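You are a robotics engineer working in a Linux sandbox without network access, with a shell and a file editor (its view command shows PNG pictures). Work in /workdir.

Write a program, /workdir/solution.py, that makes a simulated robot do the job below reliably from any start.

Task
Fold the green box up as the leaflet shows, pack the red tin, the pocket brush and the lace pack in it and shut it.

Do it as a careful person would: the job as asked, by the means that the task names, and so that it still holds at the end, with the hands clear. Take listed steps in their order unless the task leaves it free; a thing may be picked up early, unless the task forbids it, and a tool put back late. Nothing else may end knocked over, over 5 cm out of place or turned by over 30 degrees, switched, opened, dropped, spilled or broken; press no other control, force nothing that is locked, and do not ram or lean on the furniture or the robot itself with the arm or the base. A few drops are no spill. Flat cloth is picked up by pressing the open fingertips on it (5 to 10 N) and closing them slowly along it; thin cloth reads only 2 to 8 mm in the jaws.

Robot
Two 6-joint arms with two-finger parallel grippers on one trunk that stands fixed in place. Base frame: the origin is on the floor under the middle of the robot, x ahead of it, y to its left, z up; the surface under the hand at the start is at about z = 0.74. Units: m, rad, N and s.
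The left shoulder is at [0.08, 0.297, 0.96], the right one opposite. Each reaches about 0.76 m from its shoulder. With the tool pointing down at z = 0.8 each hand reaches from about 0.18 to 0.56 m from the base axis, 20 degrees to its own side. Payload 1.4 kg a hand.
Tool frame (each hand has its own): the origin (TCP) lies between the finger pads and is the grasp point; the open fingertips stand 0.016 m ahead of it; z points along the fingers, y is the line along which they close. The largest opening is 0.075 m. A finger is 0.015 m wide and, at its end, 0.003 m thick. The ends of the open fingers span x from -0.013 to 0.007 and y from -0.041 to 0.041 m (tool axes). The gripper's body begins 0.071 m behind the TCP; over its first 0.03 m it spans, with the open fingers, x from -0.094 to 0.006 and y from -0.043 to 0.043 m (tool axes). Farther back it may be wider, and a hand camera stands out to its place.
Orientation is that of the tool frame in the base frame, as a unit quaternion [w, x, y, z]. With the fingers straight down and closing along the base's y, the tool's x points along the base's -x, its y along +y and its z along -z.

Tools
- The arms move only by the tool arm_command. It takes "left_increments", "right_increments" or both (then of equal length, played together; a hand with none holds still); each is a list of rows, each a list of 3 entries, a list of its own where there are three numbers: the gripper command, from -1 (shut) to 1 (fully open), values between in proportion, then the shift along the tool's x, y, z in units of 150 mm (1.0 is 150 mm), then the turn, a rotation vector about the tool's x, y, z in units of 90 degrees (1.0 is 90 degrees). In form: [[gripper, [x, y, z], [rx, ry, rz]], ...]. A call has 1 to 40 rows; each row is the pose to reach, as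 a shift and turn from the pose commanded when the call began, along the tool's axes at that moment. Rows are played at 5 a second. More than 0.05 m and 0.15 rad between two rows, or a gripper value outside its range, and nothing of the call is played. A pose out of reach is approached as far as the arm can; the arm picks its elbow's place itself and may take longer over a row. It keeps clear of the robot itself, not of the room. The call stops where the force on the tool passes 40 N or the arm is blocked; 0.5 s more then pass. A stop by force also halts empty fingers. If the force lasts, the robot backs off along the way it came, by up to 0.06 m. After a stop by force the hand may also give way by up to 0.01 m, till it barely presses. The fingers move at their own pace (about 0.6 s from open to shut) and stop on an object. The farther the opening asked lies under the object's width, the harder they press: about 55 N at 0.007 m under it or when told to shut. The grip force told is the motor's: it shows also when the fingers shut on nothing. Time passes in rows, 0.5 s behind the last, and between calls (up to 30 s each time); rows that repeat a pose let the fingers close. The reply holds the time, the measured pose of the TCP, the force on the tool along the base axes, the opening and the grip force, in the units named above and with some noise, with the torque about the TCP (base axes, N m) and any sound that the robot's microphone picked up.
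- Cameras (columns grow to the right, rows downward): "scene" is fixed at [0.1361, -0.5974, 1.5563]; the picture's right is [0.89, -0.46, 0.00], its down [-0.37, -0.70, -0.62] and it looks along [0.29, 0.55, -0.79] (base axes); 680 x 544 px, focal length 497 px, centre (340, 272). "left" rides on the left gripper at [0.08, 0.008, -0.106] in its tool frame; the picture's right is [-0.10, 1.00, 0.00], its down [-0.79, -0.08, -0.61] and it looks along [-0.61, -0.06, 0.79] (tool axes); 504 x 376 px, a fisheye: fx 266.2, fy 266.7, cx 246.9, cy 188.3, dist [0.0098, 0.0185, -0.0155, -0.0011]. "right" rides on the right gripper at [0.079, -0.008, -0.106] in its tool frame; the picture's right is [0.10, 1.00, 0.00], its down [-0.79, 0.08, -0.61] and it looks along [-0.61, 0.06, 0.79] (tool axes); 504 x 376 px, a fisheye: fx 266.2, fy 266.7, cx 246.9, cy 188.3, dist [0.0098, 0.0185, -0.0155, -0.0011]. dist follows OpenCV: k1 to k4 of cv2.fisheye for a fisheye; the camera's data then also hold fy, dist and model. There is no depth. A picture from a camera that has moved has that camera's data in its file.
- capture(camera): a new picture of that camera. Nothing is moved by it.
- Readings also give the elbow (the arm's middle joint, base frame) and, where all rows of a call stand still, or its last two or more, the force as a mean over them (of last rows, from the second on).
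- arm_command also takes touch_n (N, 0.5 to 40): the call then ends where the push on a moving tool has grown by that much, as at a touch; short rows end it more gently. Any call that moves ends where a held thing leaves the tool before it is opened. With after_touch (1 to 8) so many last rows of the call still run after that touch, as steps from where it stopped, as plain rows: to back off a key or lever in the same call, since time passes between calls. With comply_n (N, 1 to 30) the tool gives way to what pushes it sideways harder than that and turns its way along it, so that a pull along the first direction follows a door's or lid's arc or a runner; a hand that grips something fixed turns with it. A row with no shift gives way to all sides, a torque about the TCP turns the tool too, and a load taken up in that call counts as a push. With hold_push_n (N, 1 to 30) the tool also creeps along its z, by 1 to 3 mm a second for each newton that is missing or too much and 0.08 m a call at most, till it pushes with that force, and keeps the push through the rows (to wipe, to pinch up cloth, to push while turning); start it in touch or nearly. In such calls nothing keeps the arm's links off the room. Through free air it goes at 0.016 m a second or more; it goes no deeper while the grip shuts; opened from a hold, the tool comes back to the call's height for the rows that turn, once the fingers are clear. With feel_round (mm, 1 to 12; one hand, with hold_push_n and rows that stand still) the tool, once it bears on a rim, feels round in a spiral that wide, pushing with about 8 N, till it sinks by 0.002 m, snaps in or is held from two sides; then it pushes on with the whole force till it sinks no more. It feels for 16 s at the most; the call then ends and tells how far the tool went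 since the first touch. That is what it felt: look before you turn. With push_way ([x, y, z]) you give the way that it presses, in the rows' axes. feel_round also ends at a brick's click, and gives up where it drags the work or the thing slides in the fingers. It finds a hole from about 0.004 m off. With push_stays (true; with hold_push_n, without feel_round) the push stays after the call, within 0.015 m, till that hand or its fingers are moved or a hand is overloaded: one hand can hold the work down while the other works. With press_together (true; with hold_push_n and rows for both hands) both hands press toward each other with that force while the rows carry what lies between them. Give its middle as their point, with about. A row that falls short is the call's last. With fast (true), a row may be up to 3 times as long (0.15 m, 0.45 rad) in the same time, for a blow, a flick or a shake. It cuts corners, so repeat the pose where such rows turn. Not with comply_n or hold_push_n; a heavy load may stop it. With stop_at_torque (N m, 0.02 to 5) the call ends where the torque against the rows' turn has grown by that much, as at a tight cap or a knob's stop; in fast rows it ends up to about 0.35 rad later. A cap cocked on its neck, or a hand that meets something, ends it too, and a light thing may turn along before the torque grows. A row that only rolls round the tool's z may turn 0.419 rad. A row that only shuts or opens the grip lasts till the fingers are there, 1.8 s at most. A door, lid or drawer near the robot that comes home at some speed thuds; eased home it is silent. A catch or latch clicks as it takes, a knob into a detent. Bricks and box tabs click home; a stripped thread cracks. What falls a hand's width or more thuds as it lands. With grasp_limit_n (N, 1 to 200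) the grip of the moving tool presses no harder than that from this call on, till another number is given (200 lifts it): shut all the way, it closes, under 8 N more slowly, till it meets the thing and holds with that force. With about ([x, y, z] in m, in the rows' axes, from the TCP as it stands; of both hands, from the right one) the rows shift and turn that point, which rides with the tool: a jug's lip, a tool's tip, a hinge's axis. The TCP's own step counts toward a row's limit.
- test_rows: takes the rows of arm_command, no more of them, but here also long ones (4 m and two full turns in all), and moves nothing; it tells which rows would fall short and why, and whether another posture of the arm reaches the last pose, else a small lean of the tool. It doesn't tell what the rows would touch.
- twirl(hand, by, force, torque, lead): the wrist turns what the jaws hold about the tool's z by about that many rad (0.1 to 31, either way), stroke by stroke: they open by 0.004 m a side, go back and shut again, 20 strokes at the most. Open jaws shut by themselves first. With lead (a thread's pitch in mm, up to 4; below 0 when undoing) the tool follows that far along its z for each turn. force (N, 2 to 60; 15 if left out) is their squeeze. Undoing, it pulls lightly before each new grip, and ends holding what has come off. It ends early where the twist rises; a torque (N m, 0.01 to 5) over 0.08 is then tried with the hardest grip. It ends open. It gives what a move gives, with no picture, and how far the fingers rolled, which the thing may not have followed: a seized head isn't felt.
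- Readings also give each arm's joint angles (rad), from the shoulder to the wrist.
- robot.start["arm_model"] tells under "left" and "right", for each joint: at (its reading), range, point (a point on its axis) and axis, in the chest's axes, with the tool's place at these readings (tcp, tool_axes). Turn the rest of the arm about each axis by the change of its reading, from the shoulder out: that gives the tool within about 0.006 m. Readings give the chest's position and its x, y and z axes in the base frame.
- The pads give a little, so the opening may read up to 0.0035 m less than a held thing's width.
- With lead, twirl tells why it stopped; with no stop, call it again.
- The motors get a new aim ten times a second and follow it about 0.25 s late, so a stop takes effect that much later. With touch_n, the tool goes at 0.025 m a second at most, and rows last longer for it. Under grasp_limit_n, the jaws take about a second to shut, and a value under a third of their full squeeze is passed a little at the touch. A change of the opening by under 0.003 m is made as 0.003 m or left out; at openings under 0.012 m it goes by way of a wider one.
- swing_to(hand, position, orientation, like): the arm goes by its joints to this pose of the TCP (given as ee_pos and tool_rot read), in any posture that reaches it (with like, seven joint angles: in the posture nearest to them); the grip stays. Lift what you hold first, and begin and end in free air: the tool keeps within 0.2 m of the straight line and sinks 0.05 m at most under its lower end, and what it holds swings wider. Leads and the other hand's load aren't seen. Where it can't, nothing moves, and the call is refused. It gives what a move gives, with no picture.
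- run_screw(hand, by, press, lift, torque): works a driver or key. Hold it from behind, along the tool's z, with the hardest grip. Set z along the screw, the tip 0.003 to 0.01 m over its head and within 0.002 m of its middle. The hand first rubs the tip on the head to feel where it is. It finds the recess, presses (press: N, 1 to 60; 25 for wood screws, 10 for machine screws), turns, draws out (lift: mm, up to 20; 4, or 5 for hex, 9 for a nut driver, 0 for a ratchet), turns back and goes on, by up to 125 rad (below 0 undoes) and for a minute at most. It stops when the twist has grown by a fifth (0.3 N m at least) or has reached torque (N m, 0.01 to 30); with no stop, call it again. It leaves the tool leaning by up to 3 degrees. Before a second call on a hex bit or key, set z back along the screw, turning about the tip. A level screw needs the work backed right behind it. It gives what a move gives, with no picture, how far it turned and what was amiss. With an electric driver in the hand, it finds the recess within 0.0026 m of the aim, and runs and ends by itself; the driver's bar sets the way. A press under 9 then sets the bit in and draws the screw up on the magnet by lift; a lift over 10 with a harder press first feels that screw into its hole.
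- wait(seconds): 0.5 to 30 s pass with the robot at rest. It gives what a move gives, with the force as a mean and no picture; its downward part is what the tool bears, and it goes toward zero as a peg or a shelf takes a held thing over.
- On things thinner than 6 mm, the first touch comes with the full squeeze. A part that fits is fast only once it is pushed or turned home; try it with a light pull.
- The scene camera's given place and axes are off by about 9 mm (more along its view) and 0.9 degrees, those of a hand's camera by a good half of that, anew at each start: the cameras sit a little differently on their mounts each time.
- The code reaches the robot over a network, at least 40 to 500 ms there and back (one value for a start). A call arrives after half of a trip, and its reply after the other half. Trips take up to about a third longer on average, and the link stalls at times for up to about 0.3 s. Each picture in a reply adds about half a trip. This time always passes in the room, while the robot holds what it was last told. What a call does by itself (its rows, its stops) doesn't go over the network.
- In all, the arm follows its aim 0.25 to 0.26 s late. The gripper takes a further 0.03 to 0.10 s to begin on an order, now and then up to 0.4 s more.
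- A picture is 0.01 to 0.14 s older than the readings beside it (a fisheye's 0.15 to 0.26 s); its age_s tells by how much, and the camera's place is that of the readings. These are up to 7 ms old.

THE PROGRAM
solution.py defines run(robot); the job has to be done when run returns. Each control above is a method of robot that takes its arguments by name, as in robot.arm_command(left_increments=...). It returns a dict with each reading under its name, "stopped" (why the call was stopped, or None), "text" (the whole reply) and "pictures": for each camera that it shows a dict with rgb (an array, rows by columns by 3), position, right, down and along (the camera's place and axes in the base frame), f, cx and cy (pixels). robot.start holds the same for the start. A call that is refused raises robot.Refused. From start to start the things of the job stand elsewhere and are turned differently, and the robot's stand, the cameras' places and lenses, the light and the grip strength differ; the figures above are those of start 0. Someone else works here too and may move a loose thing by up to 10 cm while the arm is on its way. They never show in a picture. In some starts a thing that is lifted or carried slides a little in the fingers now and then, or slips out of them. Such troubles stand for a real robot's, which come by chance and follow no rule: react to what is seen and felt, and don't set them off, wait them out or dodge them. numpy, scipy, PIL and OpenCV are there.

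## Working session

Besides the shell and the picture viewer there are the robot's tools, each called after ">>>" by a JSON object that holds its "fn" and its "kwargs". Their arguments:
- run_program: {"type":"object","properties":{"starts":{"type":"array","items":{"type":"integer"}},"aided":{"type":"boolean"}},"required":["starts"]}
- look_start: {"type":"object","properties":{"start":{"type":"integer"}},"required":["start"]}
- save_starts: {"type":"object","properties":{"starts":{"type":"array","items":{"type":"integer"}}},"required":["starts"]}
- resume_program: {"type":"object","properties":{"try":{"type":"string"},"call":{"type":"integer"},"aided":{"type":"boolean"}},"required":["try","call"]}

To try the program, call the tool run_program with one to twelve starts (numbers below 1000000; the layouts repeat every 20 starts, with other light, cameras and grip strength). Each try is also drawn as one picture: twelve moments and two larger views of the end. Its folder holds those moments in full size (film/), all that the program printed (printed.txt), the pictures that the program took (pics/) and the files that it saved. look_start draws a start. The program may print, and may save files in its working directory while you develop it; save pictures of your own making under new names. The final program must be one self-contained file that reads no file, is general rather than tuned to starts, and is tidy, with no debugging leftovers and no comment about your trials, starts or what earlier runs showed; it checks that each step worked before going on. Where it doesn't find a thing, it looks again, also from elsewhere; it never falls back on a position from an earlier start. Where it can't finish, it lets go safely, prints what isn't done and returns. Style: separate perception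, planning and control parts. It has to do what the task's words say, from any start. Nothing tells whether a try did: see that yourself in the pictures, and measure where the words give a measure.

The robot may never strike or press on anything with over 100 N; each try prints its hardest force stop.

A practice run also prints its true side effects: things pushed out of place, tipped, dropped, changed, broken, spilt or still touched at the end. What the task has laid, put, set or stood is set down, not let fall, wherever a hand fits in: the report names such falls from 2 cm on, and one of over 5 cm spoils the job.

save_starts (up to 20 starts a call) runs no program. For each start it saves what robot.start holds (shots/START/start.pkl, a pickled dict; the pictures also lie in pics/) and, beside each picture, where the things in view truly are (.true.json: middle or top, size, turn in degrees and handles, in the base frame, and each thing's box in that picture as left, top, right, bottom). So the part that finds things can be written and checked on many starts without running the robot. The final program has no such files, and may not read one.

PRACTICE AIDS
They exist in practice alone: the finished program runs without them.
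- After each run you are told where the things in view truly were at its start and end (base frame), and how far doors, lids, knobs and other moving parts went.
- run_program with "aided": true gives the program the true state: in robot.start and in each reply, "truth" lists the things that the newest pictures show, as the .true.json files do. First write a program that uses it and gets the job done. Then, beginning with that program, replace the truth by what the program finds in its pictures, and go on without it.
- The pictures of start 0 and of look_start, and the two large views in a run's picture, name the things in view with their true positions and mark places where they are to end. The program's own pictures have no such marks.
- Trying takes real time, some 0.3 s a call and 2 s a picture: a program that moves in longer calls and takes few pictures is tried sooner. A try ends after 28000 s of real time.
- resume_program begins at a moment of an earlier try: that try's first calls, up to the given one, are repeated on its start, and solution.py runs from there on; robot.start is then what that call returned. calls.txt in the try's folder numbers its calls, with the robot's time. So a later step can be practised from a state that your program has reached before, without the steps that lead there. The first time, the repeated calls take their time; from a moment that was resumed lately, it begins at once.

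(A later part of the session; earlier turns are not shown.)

```bash
cd /workdir; cat src/i_job.py
```

```text
# =============================================================================
# The job
# =============================================================================

# Where the box is best worked on (x, y, yaw) with its lid to the right; turned or mirrored if the lid lies to the left.
WALL_STATION, FRONT_STATION, LID_STATION = (0.378, -0.215, 195), (0.37, -0.08, 170), (0.39, -0.10, 178)
PARKED = {"left": Pose((0.22, 0.46, 0.99), turn(UP, 40) @ DOWN), "right": Pose((0.17, -0.53, 0.99), turn(UP, -55) @ DOWN)}
SEARCH_SPOTS = [np.array([x, y, TABLE_Z]) for x, y in ((0.5, 0.25), (0.33, 0.35), (0.35, 0.1), (0.6, 0.05), (0.45, -0.4))]
COMFORT, EASY_REACH = 0.5, 0.535


class Job:
    def __init__(self, robot):
        self.arms = Arms(robot)
        self.cameras, self.planner = Cameras(self.arms), Planner(self.arms)
        self.station, self.board, self.locked, self.doubted, self.slips = WALL_STATION, None, [], Pose(), 0

    @property
    def box(self):
        return self.planner.box

    # ----- moving about

    def go(self, hand, way, margin=0.015):
        for _ in range(3):
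            if not self.arms.travel(hand, self.planner.transit(hand, way, margin)):
                return
        raise Failure("the %s hand's way is blocked" % hand)

    def park(self, *hands):
        for hand in hands:
            if np.linalg.norm(self.arms.pose(hand).p - PARKED[hand].p) > 0.04:
                self.go(hand, Way(PARKED[hand], MAX_GAP))

    def look_from(self, hand, target, bearing, **stance):
        way = self.planner.viewpoint(hand, target, bearing, **stance)
        if way is None:
            return []
        self.park(other(hand))
        return [] if self.arms.travel(hand, self.planner.transit(hand, way, 0.028)) else [self.cameras.look(hand)]

    def look_at(self, spot, aside=0.0):
        hand = nearer_hand(spot)
        return self.look_from(hand, spot, bearing_of(spot - ARM_BASE[hand]) + aside)

    # ----- finding things

    def survey(self):
        """Finds the blank, calibrates both arms and the scene camera on it, and maps what stands near."""
        first = [self.cameras.view(name, picture) for name, picture in self.arms.robot.start["pictures"].items()]
        self.planner.set_box(search_blank(first) or Box(Pose((0, 0, 0))))
        self.park(*HANDS)
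        scene = self.cameras.look("scene")
        blank = search_blank([scene]) or search_blank(first + [scene])
        if blank is None:
            raise Failure("the flat box is nowhere to be seen")
        self.planner.set_box(blank)
        self.map_table(first + [scene])
        views = [view for hand in HANDS for view in self.circle(hand)]
        for hand in HANDS:
            self.cameras.tints[hand] = np.median([view.tint for view in views if view.name == hand], axis=0)
        for view in views:
            view.balance(self.cameras.tints[view.name])
        calibration, blank, _ = calibrate(views, blank)
        self.arms.recalibrate(calibration)
        self.planner.set_box(blank)
        self.cameras.scene = Fit([scene], blank, 1e-5, reaches=(24, 16, 10, 6, 4, 3)).views[0].pose
        self.cameras.tints["scene"] = scene.tint
        for view in views + [scene]:
            self.cameras.place(view)
        self.map_table([scene] + views)
        self.check_board()

    def circle(self, hand):
        """Pictures of the blank in many postures of one arm."""
        spots = sorted((self.box.at(0, y, 0) for y in (-110, 0, 130, 220)), key=lambda spot: np.linalg.norm(spot - ARM_BASE[hand]))
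        views = []
        for k, (roll, lean, pitch, distance) in enumerate(((-80, -15, 0, 0.27), (-70, 12, 15, 0.22), (0, 20, 20, 0.3),
                                                           (5, -15, 0, 0.23), (75, -20, 10, 0.3), (80, 15, 0, 0.24))):
            for spot in spots[k % 3::-1]:
                seen = self.look_from(hand, spot, bearing_of(spot - ARM_BASE[hand]) + roll, lean=lean, pitch=pitch, distance=distance)
                views += seen
                if seen:
                    break
        return views

    def map_table(self, views):
        self.map_board(views)
        leaflet = find_leaflet(views)
        if leaflet:
            self.planner.slabs["leaflet"] = Slab(leaflet @ Pose((0.045, 0, LEAFLET[1] / 2 - 0.03)), (0.1, *(LEAFLET + [0.02, 0.08])))

    def map_board(self, views):
        board = find_board(views)
        if board:
            self.board = board
            self.planner.slabs["board"] = Slab(board.shifted(-UP * BOARD[2] / 2), BOARD + [0, BOARD_LABEL, 0])
            self.planner.slabs["goods"] = Slab(board.shifted(UP * 0.011), (0.095, 0.25, 0.022))
        return board

    def check_board(self):
        """Takes a near look at the goods' board, searching the table for it if need be."""
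        for spot in ([self.board.p] if self.board else []) + SEARCH_SPOTS:
            views = self.look_at(spot, -25)
            if self.map_board(views):
                self.map_board(views + self.look_at(self.board.p, 25))
                return
        raise Failure("the goods are nowhere to be seen")

    def observe(self, hand, worked, *outcomes):
        """Looks at the box from two sides, and from more if need be, until its model fits the pictures.

        If it may have been moved or its lid may have sprung up, a first look is taken before the hand moves.
        """
        guesses, views, fit = [*outcomes, self.box], [], None
        if not outcomes or worked[0] == "lid":
            guesses.insert(0, track([self.cameras.look(eye) for eye in (hand, "scene")], guesses, worked, self.locked).box)
        self.planner.set_box(*guesses)
        ahead = wrap(2 * self.box.pose.yaw()) / 2
        nearer = math.copysign(70, wrap(self.arms.pose(hand).yaw() + 180 - ahead))
        for eye, aside in itertools.product((hand, other(hand)), (nearer, -nearer, 0)):
            along = self.box.pose.inverse()(self.box.crease(worked[0]).p)[1] / MM
            seen = self.look_from(eye, self.box.at(0, 0.85 * along, 20) + turn(UP, ahead)[:, 0] * 0.035, ahead + aside)
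            views += seen + ([self.cameras.look("scene")] if seen and not views else [])
            if seen and len(views) > 2:
                fit = track(views, guesses, worked, self.locked)
                if fit.sound and (fit.doubt.get(worked[0], 0) < 2 and max(fit.doubt.values(), default=0) < 6 or len(views) > 4):
                    break
                self.planner.set_box(fit.box, *guesses)
        if not fit or not fit.sound:
            raise Failure("the box cannot be made out")
        self.planner.set_box(fit.box)

    def drift(self, hand):
        """The small shift from the model to the box as a hand sees it from close by, or None if it has been moved."""
        loose = {name: 1.5 for name in HINGES if abs(self.box.angles[name]) > 8}
        fit = Fit([self.cameras.look(hand)], self.box, 0.004, loose, (12, 8, 5, 3))
        shift, tool = fit.box.pose @ self.box.pose.inverse(), self.arms.pose(hand)
        if fit.matched > 0.45 * fit.expected - 3 and tool.apart(shift @ tool, 0.05) < 7.5 * MM:
            return shift
        checked, self.doubted = self.doubted.apart(self.box.pose) < 5 * MM, self.box.pose
        return Pose() if checked else None

    def find(self, name):
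        """Looks for an item, first where it should be, and notes all the goods in sight."""
        slabs = self.planner.slabs
        spots = [slabs[name].pose.p if name in slabs else self.board.p, *np.linspace(self.box.pose.p, self.board.p, 3)]
        for aside, spot in [*itertools.product((0, 70, -70), spots), *itertools.product((0,), SEARCH_SPOTS)]:
            for view in self.look_at(spot, aside):
                found = {each: find_item(view, each, spot, self.box, self.board) for each in GOODS}
                slabs.update({each: Slab(pose, GOODS[each]) for each, pose in found.items() if pose})
                if found[name]:
                    return
        raise Failure("the %s is nowhere to be seen" % name)

    def item_drift(self, hand, name):
        """The small shift from an item's model to the item under a hand, or None if it has been moved."""
        model = self.planner.slabs[name].pose
        seen = find_item(self.cameras.look(hand), name, model.p, self.box, self.board)
        if seen is None:
            return None
        seen = Pose(seen.p, turn(UP, wrap(2 * (seen.yaw() - model.yaw())) / 2) @ model.R)
        self.planner.slabs[name] = Slab(seen, GOODS[name])
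        return seen @ model.inverse() if seen.apart(model, 0.04) < 13 * MM else None

    # ----- doing one step

    def approach(self, hand, strokes, margin=0.015):
        """Takes a hand to where some strokes begin and fits them to the box as seen from there; None if it is gone."""
        self.go(hand, strokes[0].ways[0], margin)
        shift = self.drift(hand)
        return shift and [stroke.moved(shift) for stroke in strokes]

    def perform(self, plan):
        """Carries out a plan. Returns False if the box was no longer where the plan has it."""
        hand, helper = plan.hand, other(plan.hand)
        self.park(hand if plan.pin else helper)
        pin = self.approach(helper, plan.pin) if plan.pin else []
        if pin is None:
            return False
        pinned = pin and plan.option.pins.during.stop or len(plan.strokes)
        slipped = bool(self.arms.play(helper, pin[:2]))
        self.slips += slipped
        strokes = None if slipped else self.approach(hand, plan.strokes)
        stopped = strokes and self.arms.play(hand, strokes[:pinned])
        self.arms.play(helper, pin[2:])
        if stopped or strokes and self.arms.play(hand, strokes[pinned:]):
            self.arms.let_go(hand)
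        return bool(strokes)

    def attempt(self, plan, worked, outcome):
        """Carries out a plan and looks at what came of it."""
        performed = self.perform(plan)
        self.observe(plan.hand, worked, *[outcome] * performed)
        return performed

    def slide(self, goal):
        """Slides the box to a pose by one of its standing sides, in stages if need be."""
        for _ in range(5):
            if goal.apart(self.box.pose) < 0.014:
                return
            stages = [self.box.pose.towards(goal, share) for share in (1.0, 0.6, 0.35, 0.2)]
            plans = ((stage, self.planner.plan(drag_action(self.box, stage), least)) for least in (0.5, 0.2) for stage in stages)
            stage, plan = next((found for found in plans if found[1]), (None, None))
            if plan is None:
                return
            self.attempt(plan, SIDES, Box(stage, self.box.angles))

    def station_pose(self):
        x, y, yaw = self.station
        if self.box.pose.R[0, 0] > 0:
            y, yaw = (y, yaw - 180) if self.station == WALL_STATION else (-y, 180 - yaw)
        return Pose.planar(x, y, TABLE_Z, yaw)

    def move_to(self, station):
        self.station = station
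        self.slide(next(self.planner.places(self.station_pose()), self.box.pose))

    def prepare(self, make, avoid=()):
        """Plans an action, first sliding the box to a better place for it if that is needed and possible."""
        def fresh():
            action = make(self.box)
            for index in avoid:
                action.options[index % len(action.options)].penalty += 0.3
            return action

        for _ in range(2):
            action = fresh()
            plan = self.planner.plan(action, 0.05)
            best, goal = plan.worth + 0.1 if plan else -np.inf, None
            if best >= COMFORT + 0.1 or not handles(self.box):
                break
            for pose in itertools.islice(self.planner.places(self.station_pose()), 500):
                there = self.planner.plan(action, max(best, 0.2), pose, enough=0.85)
                if there and there.worth > best:
                    best, goal = there.worth, pose
                if best >= COMFORT + 0.2:
                    break
            if goal is None:
                break
            self.slide(goal)
        else:
            plan = self.planner.plan(fresh(), 0.05)
        if plan is None:
            raise Failure("neither hand can reach to %s" % action.name)
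        return plan

    def work(self, what, done, make, hinges, tries=5):
        """Repeats an action, differently if it did not help, until it has had its effect."""
        failed = {}
        for _ in range(tries):
            if done():
                return
            before = self.box.angles[hinges[0]]
            plan = self.prepare(make, failed.get(make(self.box).name, ()))
            if self.attempt(plan, hinges, self.box.folded(plan.outcome)) and self.box.angles[hinges[0]] < before + 4:
                failed.setdefault(plan.action.name, []).append(plan.action.options.index(plan.option))
        if not done():
            raise Failure("%s: it stands at %.0f degrees" % (what, self.box.angles[hinges[0]]))

    def crease(self, name, least):
        self.work("folding the " + title(name), lambda: self.box.angles[name] >= least,
                  lambda box: crease_action(box, name), family(name), 8)

    # ----- the steps

    def raise_sides(self):
        def ease(name):
            plan = self.planner.plan(crease_action(self.box, name))
            return plan.worth if plan else -1

        first, second = sorted(SIDES, key=ease, reverse=True)
        self.crease(first, 56)
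        self.move_to(WALL_STATION)
        self.crease(second, 86)
        self.crease(first, 86)

    def turn_in(self, ears, least):
        for name in ears:
            self.work("turning in the " + title(name), lambda: self.box.angles[name] >= least,
                      lambda box: ear_action(box, name), [name, PANELS[name].parent])

    def turn_ears(self):
        self.turn_in(BACK_EARS + FRONT_EARS, 83)
        self.turn_in(FRONT_EARS, 79)

    def roll_front(self):
        self.crease("inner", 14)
        self.station, self.arms.clicks = FRONT_STATION, 0
        for force in (21, 26, 30, 30):
            self.work("rolling the front wall over", lambda: self.box.angles["front"] >= HOOKED, roll_action, FRONT)
            seated = self.attempt(self.prepare(lambda box: seat_action(box, force)), FRONT, self.box)
            if seated and self.box.angles["front"] >= HOOKED:
                if self.arms.clicks >= 2:
                    break
                self.attempt(self.prepare(roll_action), FRONT, self.box)
        if self.box.angles["front"] < HOOKED:
            raise Failure("the front wall does not stay up")
        if self.arms.clicks < 2:
            print("The front wall's tabs were not heard to click home.")
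        self.locked = FRONT + SIDES
        self.planner.set_box(self.box.folded(dict.fromkeys(self.locked, 90)))

    def crease_lid(self):
        self.move_to(LID_STATION)
        self.crease("flap", 62)
        for name in WINGS:
            self.crease(name, 88)

    def raise_back(self):
        self.turn_in(BACK_EARS, 79)
        self.work("lifting the lid", lambda: self.box.angles["back"] >= 11, lift_action, LID[:3] + BACK_EARS)
        self.work("raising the back wall", lambda: self.box.angles["back"] >= 30, raise_action, LID[:3] + BACK_EARS)

    def pack(self):
        self.check_board()
        del self.planner.slabs["goods"]
        for name in GOODS:
            self.pack_item(name)
        for name in GOODS:
            if not self.packed(name):
                self.pack_item(name)

    def packed(self, name, slack=0.0):
        """Whether an item lies in the box, clear of where the wings and the flap go in."""
        pose, half = self.box.pose.inverse() @ self.planner.slabs[name].pose, GOODS[name][:2] / 2
        extent = half if name == "red tin" else abs(pose.R[:2, :2]) @ half
        return np.all(abs(pose.p[:2] - [0, 5 * MM]) + extent < np.array([83, 72]) * MM + slack)

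    def make_way(self, name):
        """Slides the box to where an item can be both taken and put into it. Returns whether there is such a place."""
        for pose in itertools.islice(self.planner.places(self.station_pose()), 0, 1200, 8):
            if plan_transfer(self.planner.with_box(Box(pose, self.box.angles)), name, 0.25)[1]:
                self.slide(pose)
                return True
        return False

    def pack_item(self, name):
        for _ in range(9):
            self.find(name)
            if self.packed(name):
                return
            item = self.planner.slabs[name]
            worth, taking, grip = plan_transfer(self.planner, name, -0.3)
            if taking is None and self.packed(name, 15 * MM):
                return
            hand = nearer_hand(item.pose.p)
            beyond = np.linalg.norm((item.pose.p - ARM_BASE[hand])[:2]) - EASY_REACH
            if worth < 0.15 and beyond < 0.02 and self.make_way(name):
                continue
            raking = worth < 0.15 and self.planner.plan(rake_action(name, item, hand, max(beyond, 0.02)), 0.05)
            if not raking and not taking:
                raise Failure("the %s is out of reach" % name)
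            self.transfer(name, raking or taking, None if raking else grip)
        raise Failure("the %s does not get into the box" % name)

    def transfer(self, name, taking, grip):
        """Takes an item into the box, or without a grip only rakes it nearer."""
        hand = taking.hand
        self.park(other(hand))
        self.go(hand, taking.strokes[0].ways[0])
        shift = self.item_drift(hand, name)
        if shift is None:
            return
        stopped = self.arms.play(hand, [stroke.moved(shift) for stroke in taking.strokes])
        if stopped or grip and not self.set_down(hand, name, grip):
            self.arms.let_go(hand)

    def set_down(self, hand, name, grip):
        """Sets a held item down in the box, or else back where it lay. Returns False if it is lost or the hand stopped."""
        origin = self.planner.slabs.pop(name).pose
        for _ in range(3):
            setting = self.arms.holding(hand) and self.planner.plan(put_action(self.box, name, hand, grip), -0.2)
            strokes = setting and self.approach(hand, setting.strokes, 0.04)
            if strokes or not setting:
                break
            self.observe(hand, LID[:3])
        if not self.arms.holding(hand):
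            return False
        if not strokes:
            strokes = put(origin @ grip.inverse(), GOODS[name][1])
            self.go(hand, strokes[0].ways[0], 0.04)
        self.planner.slabs[name] = Slab(strokes[1].ways[0].pose @ grip, GOODS[name])
        return not self.arms.play(hand, strokes)

    def shut(self):
        for name in GOODS:
            self.planner.slabs.pop(name)
        self.work("shutting the lid", lambda: self.box.angles["lid"] + self.box.angles["back"] > 174,
                  lambda box: shut_action(box, self.slips), ["lid", "back", "flap"])


def run(robot):
    job = Job(robot)
    steps = [("finding the box", job.survey), ("sides up", job.raise_sides), ("ears in", job.turn_ears),
             ("front wall", job.roll_front), ("flap and wings", job.crease_lid), ("back wall", job.raise_back),
             ("packing", job.pack), ("shutting", job.shut)]
    for count, (_, step) in enumerate(steps):
        try:
            step()
        except (Failure, robot.Refused) as trouble:
            print("Stopped: %s. Not done: %s." % (trouble, ", ".join(name for name, _ in steps[count:])))
            break
    for hand in HANDS:
        try:
            job.park(hand)
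        except (Failure, robot.Refused) as trouble:
            print("The %s hand could not be taken back: %s." % (hand, trouble))
```

```bash
cd /workdir; cat src/a_geometry.py src/b_arm.py src/c_box.py
```

```text
import copy
import functools
import itertools
import math
import re

import cv2
import numpy as np
from scipy.optimize import least_squares

MM = 0.001
UP = np.array([0.0, 0.0, 1.0])
HANDS = ("left", "right")


class Failure(Exception):
    """A step could not be completed."""


# =============================================================================
# Geometry
# =============================================================================

def unit(v):
    v = np.asarray(v, float)
    return v / np.linalg.norm(v)


def cross(a, b):
    return np.array([a[1] * b[2] - a[2] * b[1], a[2] * b[0] - a[0] * b[2], a[0] * b[1] - a[1] * b[0]])


def rotation(vector):
    return cv2.Rodrigues(np.asarray(vector, float))[0]


def rotation_vector(matrix):
    skew = 0.5 * np.array([matrix[2, 1] - matrix[1, 2], matrix[0, 2] - matrix[2, 0], matrix[1, 0] - matrix[0, 1]])
    sine, cosine = np.linalg.norm(skew), 0.5 * (np.trace(matrix) - 1)
    if sine < 1e-4:
        return skew if cosine > 0 else cv2.Rodrigues(np.ascontiguousarray(matrix))[0].ravel()
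    return skew * (math.atan2(sine, cosine) / sine)


def turn(axis, degrees):
    return rotation(unit(axis) * math.radians(degrees))


def bearing_of(vector):
    return math.degrees(math.atan2(vector[1], vector[0]))


def wrap(degrees):
    return (degrees + 180.0) % 360.0 - 180.0


class Pose:
    """A rigid transform."""

    def __init__(self, p=(0, 0, 0), R=None):
        self.p = np.array(p, float)
        self.R = np.eye(3) if R is None else np.array(R, float)

    @staticmethod
    def planar(x, y, z, yaw):
        return Pose((x, y, z), turn(UP, yaw))

    @staticmethod
    def from_quaternion(p, q):
        q = unit(q)
        size = np.linalg.norm(q[1:])
        return Pose(p, rotation(q[1:] * (2 * math.atan2(size, q[0]) / max(size, 1e-12))))

    @staticmethod
    def hinge(point, vector):
        R = rotation(vector)
        return Pose(point - R @ point, R)

    def quaternion(self):
        v = rotation_vector(self.R)
        angle = np.linalg.norm(v)
        return [math.cos(angle / 2)] + (v * (math.sin(angle / 2) / max(angle, 1e-12))).tolist()

    def yaw(self):
        return bearing_of(self.R[:, 0])

    def __matmul__(self, other):
        return Pose(self.p + self.R @ other.p, self.R @ other.R)

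    def __call__(self, points):
        return np.asarray(points, float) @ self.R.T + self.p

    def inverse(self):
        return Pose(-self.R.T @ self.p, self.R.T)

    def shifted(self, shift):
        return Pose(self.p + shift, self.R)

    def nudged(self, twist):
        return Pose(self.p + twist[:3], rotation(twist[3:]) @ self.R)

    def minus(self, other):
        return np.r_[self.p - other.p, rotation_vector(self.R @ other.R.T)]

    def apart(self, other, lever=0.15):
        """About how far the points within `lever` of the origin move between two poses."""
        return np.linalg.norm(self.minus(other) * [1, 1, 1, lever, lever, lever])

    def towards(self, other, share):
        return self.nudged(other.minus(self) * share)


def axes_zx(z, x):
    z = unit(z)
    x = unit(np.asarray(x, float) - z * (z @ x))
    return np.column_stack([x, cross(z, x), z])


def axes_zy(z, y):
    z = unit(z)
    y = unit(np.asarray(y, float) - z * (z @ y))
    return np.column_stack([cross(y, z), y, z])


# =============================================================================
# Arm model
# =============================================================================

ARM_BASE = {"left": np.array([0.06, 0.3, 0.96]), "right": np.array([0.06, -0.3, 0.96])}
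UPPER_ARM, FOREARM, WRIST_LINK = 0.264, 0.2522, 0.074
WRIST_IN_TOOL = np.array([-0.044, 0.0, -0.1663])
JOINT_STIFFNESS = np.array([70.0, 80.0, 75.0, 10.0, 9.5, 10.0])
MAX_GAP = 0.075
TIP_AHEAD = 0.016


class Posture:
    """The elbow-up posture in which an arm holds its tool at a pose."""

    def __init__(self, hand, pose):
        base, x, z = ARM_BASE[hand], pose.R[:, 0], pose.R[:, 2]
        wrist = pose(WRIST_IN_TOOL)
        heading = math.atan2(wrist[1] - base[1], wrist[0] - base[0])
        out = np.array([math.cos(heading), math.sin(heading), 0.0])
        side = np.array([-out[1], out[0], 0.0])
        swing = math.asin(max(-1.0, min(1.0, z @ side)))
        pitch = math.atan2(z @ out, z[2]) % (2 * math.pi)
        link = math.sin(pitch) * out + math.cos(pitch) * UP
        back = math.cos(pitch) * out - math.sin(pitch) * UP
        roll = math.atan2(cross(back, x) @ z, back @ x)
        shoulder, knuckle = base + 0.02 * out, wrist - WRIST_LINK * link
        r, height = (knuckle - shoulder) @ out, knuckle[2] - shoulder[2]
        span = math.hypot(r, height)
        bend = math.acos(max(-1.0, min(1.0, (span ** 2 - UPPER_ARM ** 2 - FOREARM ** 2) / (2 * UPPER_ARM * FOREARM))))
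        lift = math.atan2(r, height) - math.atan2(FOREARM * math.sin(bend), UPPER_ARM + FOREARM * math.cos(bend))
        elbow = shoulder + UPPER_ARM * (math.sin(lift) * out + math.cos(lift) * UP)
        nod = pitch - lift - bend - 0.24
        self.joints = np.array([heading, lift, bend + 0.24, nod, swing, roll])
        self.points = [base, shoulder, elbow, knuckle, wrist, wrist]
        self.axes = [UP, side, side, side, back, z]
        self.margin = min((UPPER_ARM + FOREARM - 0.004 - span) * 10, 2.814 - bend, 1.536 - abs(nod),
                          1.536 - abs(swing), 2.059 - abs(roll), 2.059 - lift, lift + 1.536)
        self.masses = [(1.5, (shoulder + elbow) / 2), (1.0, (elbow + knuckle) / 2), (0.45, knuckle), (0.4, wrist),
                       (0.7, wrist + 0.07 * z)]

    def torques(self, wrench, origin):
        return np.array([axis @ (wrench[3:] + cross(origin - point, wrench[:3]))
                         for point, axis in zip(self.points, self.axes)])

    def stiffness(self, point):
        """The force that it takes to hold a point of the tool off its place, per metre."""
        jacobian = np.array([cross(axis, point - origin) for origin, axis in zip(self.points, self.axes)])
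        return np.linalg.inv(jacobian.T @ (jacobian / JOINT_STIFFNESS[:, None]) + np.eye(3) / 2000)

    def turned(self, pose, changes):
        for point, axis, change in list(zip(self.points, self.axes, changes))[::-1]:
            pose = Pose.hinge(point, axis * change) @ pose
        return pose

    def gravity_torques(self):
        return np.array([sum(9.81 * m * cross(UP, c - point) @ axis for m, c in self.masses[first:])
                         for first, point, axis in zip((0, 0, 1, 3, 4, 4), self.points, self.axes)])


def forward(hand, joints):
    """The tool pose at given joint angles."""
    heading, lift, elbow, nod, swing, roll = joints
    out = np.array([math.cos(heading), math.sin(heading), 0.0])

    def pitched(angle):
        return math.sin(angle) * out + math.cos(angle) * UP

    link, back = pitched(lift + elbow + nod), pitched(lift + elbow + nod + math.pi / 2)
    wrist = (ARM_BASE[hand] + 0.02 * out + UPPER_ARM * pitched(lift) + FOREARM * pitched(lift + elbow - 0.24)
             + WRIST_LINK * link)
    z = math.cos(swing) * link + math.sin(swing) * cross(UP, out)
    R = axes_zx(z, math.cos(roll) * back + math.sin(roll) * cross(z, back))
    return Pose(wrist - R @ WRIST_IN_TOOL, R)


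# Balls (x, y, z, radius in mm, tool frame) that cover one finger, from its pad outward, and the rest of the hand.
FINGER_BALLS = np.array([[4, 1.5, 13, 3], [-1, 1.5, 13, 3], [-6, 1.5, 13, 3], [3, 3, 3, 4], [-15, 3, 3, 4],
                         [1, 5.5, -12, 6], [-14, 5.5, -12, 6], [-28, 5.5, -12, 6], [-2, 10, -28, 10], [-22, 10, -28, 10],
                         [-42, 10, -30, 10], [-6, 15, -46, 14], [-34, 15, -48, 14], [-62, 15, -54, 12],
                         [-6, 15, -64, 14], [-42, 15, -64, 14], [-80, 15, -65, 13]]) * MM
HAND_BALLS = np.array([[x, y, -86, 16] for x in (-9, -32, -56, -79) for y in (-30, 0, 30)]
                      + [[-44, 0, -112, 34], [-44, 0, -140, 34], [-44, 0, -166, 38],
                         [25, 0, -115, 10], [52, 0, -115, 10], [83, 0, -112, 20]]) * MM
FINGER_COUNT, WRIST_BALLS = 2 * len(FINGER_BALLS), slice(-11, -9)


def arm_balls(hand, pose, gap):
    """Centres and radii of balls that cover an arm; the fingers' come first."""
    finger = FINGER_BALLS + [0, gap / 2, 0, 0]
    tool = np.vstack([finger, finger * [1, -1, 1, 1], HAND_BALLS])
    posture = Posture(hand, pose)
    _, shoulder, elbow, knuckle, wrist, _ = posture.points
    links = [wrist + 0.05 * posture.axes[4], wrist - 0.05 * posture.axes[4], *np.linspace(knuckle, elbow, 5),
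             *np.linspace(elbow, shoulder, 5)[1:]]
    return np.vstack([pose(tool[:, :3]), links]), np.r_[tool[:, 3], 0.034, 0.034, np.full(9, 0.05)]


class Calibration:
    """Maps what an arm's motors report to where its tool and camera truly are."""

    MEAN = np.r_[np.zeros(6), np.radians([0.03, 0.04, 0.75, 0.2]), np.zeros(6)]
    SPREAD = np.r_[np.radians([1.2, 1.2, 1.2, 2.2, 2.0, 2.0]), np.radians([0.03, 0.05, 0.3, 0.3]),
                   [0.006] * 3, [0.008] * 3]

    def __init__(self, hand, values=None):
        self.hand = hand
        self.values = self.MEAN.copy() if values is None else values

    def true(self, read, posture=None):
        posture = posture or Posture(self.hand, read)
        return posture.turned(read, self.values[:6] + np.r_[0, self.values[6:10], 0] * posture.gravity_torques())

    def read(self, true, rounds=3):
        read = true
        for _ in range(rounds):
            read = read.nudged(true.minus(self.true(read)))
        return read

    def mount(self, nominal):
        return nominal.nudged(self.values[10:])


# =============================================================================
# Box model: panels on hinges, in mm on the flat blank. The roll-over front wall
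# lies towards -y, the lid towards +y; side +1 is at +x and side -1 at -x.
# =============================================================================

TABLE_Z = 0.74
CARD = 3 * MM
BOARD, BOARD_LABEL = np.array([120, 280, 8]) * MM, 25 * MM
LEAFLET, LEAFLET_LEAN = np.array([410, 315]) * MM, 30.0
GOODS = {"red tin": np.array([54, 54, 18]) * MM, "pocket brush": np.array([85, 28, 21]) * MM,
         "lace pack": np.array([80, 36, 17]) * MM}


def mirrored(outline, x=1, y=1):
    return [(a * x, b * y) for a, b in outline][::x * y]


def symmetric(half):
    return half + mirrored(half, x=-1)


class Panel:
    def __init__(self, name, parent, pivot, axis, outline):
        self.name, self.parent = name, parent
        self.pivot, self.axis = np.array([*pivot, 0.0]) * MM, np.array([*axis, 0.0])
        self.outline = np.array(outline, float) * MM
        edges = np.roll(self.outline, -1, 0) - self.outline
        self.normals = np.column_stack([edges[:, 1], -edges[:, 0]]) / np.linalg.norm(edges, axis=1)[:, None]
        self.offsets = np.sum(self.normals * self.outline, 1)
        self.length = self.reach().max() / MM

    def reach(self):
        """How far each corner lies out from the hinge."""
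        return (self.outline - self.pivot[:2]) @ cross(UP, self.axis)[:2]

    def beyond(self, xy):
        """How far points lie outside the outline (negative inside)."""
        return (self.normals @ xy.T - self.offsets[:, None]).max(0)


def make_panels():
    side = [(91.5, -78.2), (149.4, -78.2), (149.4, 78.2), (91.5, 78.2)]
    ear = [(95, 78.2), (147.5, 78.2), (147.5, 117.5), (137.3, 137.7), (95, 137.7)]
    wing = [(87.1, 144.9), (99.7, 148.9), (112.5, 159.6), (125.3, 177.6), (136.6, 199.9), (136.6, 266), (87.1, 285.3)]
    panels = [Panel("base", None, (0, 0), (1, 0), symmetric([(91.5, -81.5), (91.5, 81.5)])),
              Panel("front", "base", (0, -81.5), (-1, 0), symmetric([(91, -139.5), (91, -81.5)])),
              Panel("rim", "front", (0, -139.5), (-1, 0), symmetric([(88.3, -146.3), (88.3, -139.5)])),
              Panel("inner", "rim", (0, -146.3), (-1, 0), symmetric([(85.8, -202.4), (88.3, -146.3)])),
              Panel("back", "base", (0, 81.5), (1, 0), symmetric([(91, 81.5), (91, 139.5)])),
              Panel("lid", "back", (0, 139.5), (1, 0), symmetric([(87.1, 139.5), (87.1, 292.7)])),
              Panel("flap", "lid", (0, 292.7), (1, 0), symmetric([(82, 292.7), (70.3, 342.4)]))]
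    for s in (1, -1):
        panels += [Panel(("side", s), "base", (91.5 * s, 0), (0, -s), mirrored(side, s)),
                   Panel(("front ear", s), ("side", s), (0, -78.2), (-1, 0), mirrored(ear, s, -1)),
                   Panel(("back ear", s), ("side", s), (0, 78.2), (1, 0), mirrored(ear, s)),
                   Panel(("wing", s), "lid", (87.1 * s, 0), (0, -s), mirrored(wing, s))]
    return {panel.name: panel for panel in panels}


PANELS = make_panels()
HINGES = [name for name in PANELS if name != "base"]


def title(name):
    return name if isinstance(name, str) else name[0]


def hinges_above(name):
    return [] if name == "base" else [name] + hinges_above(PANELS[name].parent)


def family(name):
    """A panel and all that hang on it."""
    return [other for other in HINGES if name in hinges_above(other)]


def edge_samples(panel, step=0.006):
    """Points along a panel's outline and the outward direction at each."""
    points, outward = [], []
    for a, b, normal in zip(panel.outline, np.roll(panel.outline, -1, 0), panel.normals):
        count = max(1, round(np.linalg.norm(b - a) / step))
        points += [[*(a + (b - a) * (k + 0.5) / count), 0.0] for k in range(count)]
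        outward += [[*normal, 0.0]] * count
    points = np.array(points)
    on_tab = (points[:, 1] < -202 * MM) & (abs(abs(points[:, 0]) - 50.5 * MM) < 15.5 * MM)
    points[on_tab, 1] -= 2.6 * MM
    return points, np.array(outward)


def cut_edges(panel):
    """Which points of a panel's outline lie on no crease."""
    creases = [each for each in PANELS.values() if each.parent and panel.name in (each.name, each.parent)]
    return np.all([abs((EDGES[panel.name][0] - each.pivot) @ cross(UP, each.axis)) > 0.5 * MM for each in creases], 0)


EDGES = {name: edge_samples(panel) for name, panel in PANELS.items()}
CUT = {name: cut_edges(panel) for name, panel in PANELS.items()}


class Box:
    """Where the box stands (origin on the table under its middle) and its fold angles in degrees."""

    def __init__(self, pose, angles=None):
        self.pose = pose
        self.angles = {name: 0.0 for name in HINGES} | (angles or {})

    def folded(self, angles):
        return Box(self.pose, self.angles | angles)

    def frames(self):
        frames = {"base": self.pose @ Pose((0, 0, CARD / 2))}
        for name in HINGES:
            panel = PANELS[name]
            frames[name] = frames[panel.parent] @ Pose.hinge(panel.pivot, panel.axis * math.radians(self.angles[name]))
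        return frames

    def at(self, x, y, z):
        return self.pose(np.array([x, y, z]) * MM)

    def on(self, name, x, y, z=0.0):
        return self.frames()[name](np.array([x, y, z]) * MM)

    def crease(self, name, along=0.0):
        """A hinge's frame, `along` mm from its middle: x runs out over the unfolded panel, z off its parent."""
        panel = PANELS[name]
        out, corners = cross(UP, panel.axis), panel.outline[np.argsort(panel.reach())[:2]]
        origin = panel.pivot + panel.axis * (np.r_[corners.mean(0), 0] @ panel.axis - along * MM)
        return self.frames()[panel.parent] @ Pose(origin, axes_zx(UP, out))

    def way(self, x, y, z):
        return self.pose.R @ unit([x, y, z])


def cast(frames, origin, rays):
    """Distance along each ray to the nearest of some panels, and how far the face that it meets looks up."""
    nearest, upness = np.full(len(rays), np.inf), np.zeros(len(rays))
    for name, frame in frames.items():
        o, d = (origin - frame.p) @ frame.R, rays @ frame.R
        t = -o[2] / np.where(abs(d[:, 2]) < 1e-9, 1e-9, d[:, 2])
        hit = (t > 0) & (t < nearest) & (PANELS[name].beyond(o[:2] + d[:, :2] * t[:, None]) < 0.3 * MM)
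        nearest[hit], upness[hit] = t[hit], frame.R[2, 2] * np.sign(o[2])
    return nearest, upness
```

```bash
cd /workdir; cat src/e_planning.py
```

```text
# =============================================================================
# Planning: waypoints, free space and ways through it
# =============================================================================

TIP, TIP_CORNERS = (0, 0, 16), (-5.5, 6.5)
DOWN = axes_zx(-UP, (-1, 0, 0))
HAND_CAMERA, SIGHT_LINE = np.array([0.08, 0.0, -0.106]), unit([-0.37, 0.0, 0.93])
TABLE_BEGINS = 0.25


class Way:
    """A waypoint: a true tool pose, the opening, the wrench that the tool exerts and the folds that it has made there."""

    def __init__(self, pose, opening, wrench=None, folds=None):
        self.pose, self.opening, self.folds = pose, opening, folds
        self.wrench = np.zeros(6) if wrench is None else wrench

    def pushing(self, force, at=TIP):
        """The same waypoint with a force exerted at a point of the tool (mm)."""
        force = np.asarray(force, float)
        return Way(self.pose, self.opening, self.wrench + np.r_[force, cross(self.pose.R @ at * MM, force)], self.folds)

    def folding(self, folds):
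        return Way(self.pose, self.opening, self.wrench, folds)

    def moved(self, shift):
        return Way(shift @ self.pose, self.opening, (self.wrench.reshape(2, 3) @ shift.R.T).ravel(), self.folds)

    def backed(self, distance):
        """The waypoint some mm back along the fingers."""
        return Way(self.pose.shifted(-self.pose.R[:, 2] * distance * MM), self.opening, None, self.folds)

    def raised(self, height):
        return Way(self.pose.shifted(UP * height * MM), self.opening, None, self.folds)


def place(R, point, opening, at=TIP):
    """The waypoint that puts a point of the tool (mm) on a point of the room, with an opening in mm."""
    return Way(Pose(np.asarray(point) - R @ at * MM, R), opening * MM)


class Stroke:
    """Waypoints played at a speed in mm a row, and a pause after them.

    A firm stroke may use so many N to keep its path. A stroke has failed unless it ends `within` so many mm of its goal.
    From a carrying stroke on, the jaws stay shut until the next stroke.
    """

    def __init__(self, ways, speed=10, hold=0.0, firm=0.0, within=np.inf, until_click=False, carrying=False, **options):
        self.ways, self.speed, self.hold, self.firm, self.within = ways, speed, hold, firm, within
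        self.until_click, self.carrying, self.options = until_click, carrying, options

    def moved(self, shift):
        stroke = copy.copy(self)
        stroke.ways = [way.moved(shift) for way in self.ways]
        return stroke


class Option:
    """One way to do something, whose strokes are worked out only when asked for."""

    def __init__(self, penalty, make, *arguments, pins=None, outcome=None):
        self.penalty, self.make, self.arguments, self.pins, self.outcome = penalty, make, arguments, pins, outcome

    def strokes(self):
        return self.make(*self.arguments)


class Pins:
    """Options for steadying the box with the other hand, `during` some strokes that bring it to `folds`."""

    def __init__(self, options, touched, folds=None, during=slice(None), need=9.0):
        self.options, self.touched, self.folds, self.during, self.need = options, touched, folds or {}, during, need


class Action:
    """All the options for one step, what the fingers may touch in it, and the folds that it should leave."""

    def __init__(self, name, options, touched, outcome=None, hands=HANDS):
        self.name, self.options, self.touched, self.outcome, self.hands = name, options, touched, outcome or {}, hands


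class Plan:
    """The chosen option, with the hand that does it and the other hand's pin."""

    def __init__(self, action, hand, option, pin, rating):
        self.action, self.hand, self.option, self.strokes, self.pin = action, hand, option, option.strokes, pin
        self.rating, self.worth, self.outcome = rating, rating - option.penalty, option.outcome or action.outcome


class Slab:
    """A cuboid to keep clear of."""

    def __init__(self, pose, size):
        self.pose, self.half = pose, np.array(size) / 2

    def distance(self, points):
        outside = abs((points - self.pose.p) @ self.pose.R) - self.half
        return np.linalg.norm(np.maximum(outside, 0), axis=-1) + np.minimum(outside.max(-1), 0)


ROBOT_PLATE = Slab(Pose((-0.025, 0, 0.775)), (0.35, 0.8, 0.2))
ROBOT_POST = Slab(Pose((0, 0, 1.3)), (0.08, 0.08, 0.8))


def other(hand):
    return HANDS[1 - HANDS.index(hand)]


def nearer_hand(point):
    return min(HANDS, key=lambda hand: np.linalg.norm(point - ARM_BASE[hand]))


class Planner:
    """Judges and finds moves among the box, the other things on the table and the robot itself."""

    def __init__(self, arms):
        self.arms, self.slabs = arms, {}
        self.box, self.frames = None, []

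    def set_box(self, box, *or_else):
        """Sets the box to plan for, and other states that it may be in and that are to be kept clear of too."""
        self.box, self.frames = box, [named for state in (box, *or_else) for named in state.frames().items()]

    def clearance(self, hand, way, touched=None):
        """The least gap to things in the room; the fingers may meet the table and what is `touched`."""
        centres, radii = arm_balls(hand, way.pose, way.opening)
        skip = 0 if touched is None else FINGER_COUNT
        gaps = centres[:, 2] - TABLE_Z
        gaps[:skip] = np.inf
        for name, frame in self.box.folded(way.folds).frames().items() if way.folds else self.frames:
            local = (centres - frame.p) @ frame.R
            gap = np.hypot(np.maximum(PANELS[name].beyond(local[:, :2]), 0), local[:, 2]) - CARD / 2
            if skip and (name in touched or frame.R[2, 2] > 0.995 and frame.p[2] < TABLE_Z + 2 * CARD):
                gap[:skip] = np.inf
            gaps = np.minimum(gaps, gap)
        for name, slab in self.slabs.items():
            first = skip if skip and name in touched else 0
            gaps[first:] = np.minimum(gaps[first:], slab.distance(centres[first:]))
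        return float((gaps - radii).min())

    def self_clearance(self, hand, command, opening, partner):
        """What is left of the gap that the robot keeps between a commanded hand and the rest of itself."""
        centres, radii = arm_balls(hand, command, opening)
        gaps = np.minimum(ROBOT_PLATE.distance(centres), ROBOT_POST.distance(centres)) - 0.01
        gaps[-4:] = np.inf
        gaps[:-11] = np.minimum(gaps[:-11], np.linalg.norm(centres[:-11, None] - centres[-5:], axis=-1).min(1) - 0.06)
        if partner is not None:
            others, sizes = partner
            gaps = np.minimum(gaps, (np.linalg.norm(centres[:, None] - others, axis=-1) - sizes).min(1) - 0.015)
        return float((gaps - radii).min())

    def balls(self, hand, *ways):
        """The balls of an arm as the other arm has to keep clear of them, both where it is and where it is told to be."""
        poses = [(way.pose, way) for way in ways if way.wrench.any()] + [(self.arms.command(hand, way), way) for way in ways]
        centres, radii = map(np.array, zip(*[arm_balls(hand, pose, way.opening) for pose, way in poses]))
        radii[:, WRIST_BALLS] += 0.016
        return centres.reshape(-1, 3), radii.ravel()

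    def rate(self, hand, strokes, touched=(), partner=None, floor=-np.inf, shift=None):
        """How comfortable a move is: 1 is ample, below 0 cannot be done. `partner` is the other arm's balls."""
        ways = [way for stroke in strokes for way in stroke.ways]
        ways = [stroke.ways[-1] for stroke in strokes][::-1] + ways[::max(1, len(ways) // 8)]
        rating, rolls, commands = 1.0, [], []
        for k, way in enumerate(ways):
            ways[k] = way.moved(shift) if shift else way
            if Posture(hand, ways[k].pose).margin < -0.25:
                return -1.0
            commands.append(self.arms.command(hand, ways[k], 1))
            posture = Posture(hand, commands[-1])
            rolls.append(posture.joints[5])
            rating = min(rating, (posture.margin - 0.03) / 0.25)
            if rating <= floor:
                return rating
        if np.abs(np.diff(rolls[len(strokes):])).max(initial=0) > 2.0:
            return -1.0
        for way, command in zip(ways, commands):
            for pose in (command, way.pose) if partner else (command,):
                rating = min(rating, self.self_clearance(hand, pose, way.opening, partner) / 0.012)
            rating = min(rating, self.clearance(hand, way, touched) / 0.012) if rating > floor else rating
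            if rating <= floor:
                break
        return rating

    def with_box(self, box):
        planner = copy.copy(self)
        planner.set_box(box)
        return planner

    def plan(self, action, least=0.0, pose=None, enough=np.inf):
        """The best way to do an action, or None; with `pose`, as if the box stood there."""
        planner, shift = self, None
        if pose:
            planner, shift = self.with_box(Box(pose, self.box.angles)), pose @ self.box.pose.inverse()
        best, worth = None, -np.inf
        for option in sorted(action.options, key=lambda option: option.penalty):
            for hand in action.hands:
                floor = max(worth + option.penalty, least)
                if floor >= 1 or best and best.rating >= enough:
                    return best
                rating, pin = planner.rate(hand, option.strokes, action.touched, None, floor, shift), None
                if rating > floor and option.pins:
                    steady, pin = planner.beside(hand, option, floor, shift)
                    rating = min(rating, steady) if pin else rating - option.pins.need
                if rating > floor:
                    best, worth = Plan(action, hand, option, pin, rating), rating - option.penalty
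        return best

    def beside(self, hand, option, floor, shift):
        """The best pin for the other hand that stays clear of a move, with its rating."""
        pins = option.pins
        ways = [way for stroke in option.strokes[pins.during] for way in stroke.ways]
        ways = ways[::max(1, len(ways) // 5)] + [stroke.ways[-1] for stroke in option.strokes[pins.during]]
        partner = self.balls(hand, *[way.moved(shift) if shift else way for way in ways])
        planner, best, worth = self.with_box(self.box.folded(pins.folds)), (0.0, None), -np.inf
        for pin in sorted(pins.options, key=lambda option: option.penalty):
            if max(worth + pin.penalty, floor) >= 1:
                break
            least = max(worth + pin.penalty, floor)
            rating = planner.rate(other(hand), pin.strokes[1:2], pins.touched, partner, least, shift)
            if rating > least and self.rate(other(hand), pin.strokes[:1], pins.touched, None, 0.1, shift) > 0.1:
                best, worth = (rating, pin.strokes), rating - pin.penalty
        return best

    def elbow_room(self, pose):
        """The least gap between the card and what else stands about, were the box at a pose."""
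        frames = Box(pose, self.box.angles).frames()
        points = np.vstack([frame(EDGES[name][0][::3]) for name, frame in frames.items()])
        return min(slab.distance(points).min() for slab in [ROBOT_PLATE, *self.slabs.values()])

    def places(self, station):
        """Places on the table to which the box can slide freely, those nearest to a station first."""
        def remoteness(place):
            return np.linalg.norm(place * [0.0015, 0.001, 0.003])

        here = self.box.pose
        on_lid = self.box.angles["front"] > 60 and self.box.angles["back"] < 10
        corners = np.array([[x, y, 0] for x in (-88, 88) for y in (-82, 240 if on_lid else 82)]) * MM
        wanted = min(0.008, self.elbow_room(here) - 0.003)
        changes = np.array(list(itertools.product(range(-45, 76, 15), range(-400, 401, 20), range(-40, 41, 8))), float)
        for dx, dy, yaw in sorted(changes, key=remoteness):
            pose = station.nudged(np.array([dx * MM, dy * MM, 0, 0, 0, math.radians(yaw)]))
            if (abs(pose.p[1]) < 0.3 and pose(corners)[:, 0].min() > TABLE_BEGINS and self.elbow_room(pose) > 0.01
                    and all(self.elbow_room(here.towards(pose, share)) > wanted for share in (0.2, 0.4, 0.6, 0.8))):
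                yield pose

    def viewpoint(self, hand, target, bearing, lean=0.0, pitch=0.0, distance=0.29):
        """A waypoint from which a hand's camera, facing a bearing, sees a point clear of the fingers; or None."""
        heading = bearing_of(target - ARM_BASE[hand])
        for farther, more in itertools.product((0, 0.06), (0, 8, 16, 24, 36, 48)):
            R = (turn(UP, heading) @ turn((1, 0, 0), lean) @ turn((0, 1, 0), -pitch - more)
                 @ turn(UP, np.clip(wrap(bearing - heading), -100, 100)) @ DOWN)
            way = Way(Pose(target - R @ (HAND_CAMERA + (distance + farther) * SIGHT_LINE), R), MAX_GAP)
            if self.rate(hand, [Stroke([way])], floor=0.6) > 0.6 and self.clearance(hand, way) > 0.03:
                return way
        return None

    def lifted(self, hand, way, height):
        """A reachable waypoint about `height` above another."""
        inward = unit((ARM_BASE[hand] - way.pose.p) * [1, 1, 0])
        for pull in np.arange(0, 0.2, 0.02):
            pose = way.pose.shifted(UP * height + inward * pull)
            if Posture(hand, self.arms.calibration[hand].read(pose, 1)).margin > 0.05:
                return Way(pose, way.opening)
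        return way

    def sweep(self, hand, start, goal):
        """Waypoints along which the joints turn evenly."""
        arm = self.arms.calibration[hand]
        first, last = (Posture(hand, arm.read(way.pose)).joints for way in (start, goal))
        count = math.ceil(max(np.max(abs(last - first) * [1.6, 1.6, 1.3, 1, 1, 1]) / 0.115, 1))
        return [Way(arm.true(forward(hand, first + (last - first) * share)),
                    start.opening + (goal.opening - start.opening) * share)
                for share in np.arange(1, count) / count] + [goal]

    def transit(self, hand, goal, margin=0.015):
        """A free way from where a hand is to a waypoint, lifted as high as that takes."""
        start = Way(self.arms.way[hand].pose, self.arms.way[hand].opening)
        partner = self.balls(other(hand), self.arms.way[other(hand)])

        def room(way):
            return min(self.clearance(hand, way),
                       self.self_clearance(hand, self.arms.command(hand, way, 1), way.opening, partner) + 0.01)

        wanted = min(margin, room(start) - 0.002, room(goal) - 0.002)
        best = (-np.inf, None)
        for level in (None, 0.86, 0.9, 0.95, 1.0, 1.06):
            stops = [start, goal]
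            if level:
                stops[1:1] = [self.lifted(hand, way, level - way.pose.p[2]) for way in stops if way.pose.p[2] < level]
            path = [way for a, b in zip(stops, stops[1:]) for way in self.sweep(hand, a, b)]
            gap = min(map(room, path))
            if gap >= wanted:
                return path
            best = max(best, (gap, path), key=lambda found: found[0])
        return best[1]
```

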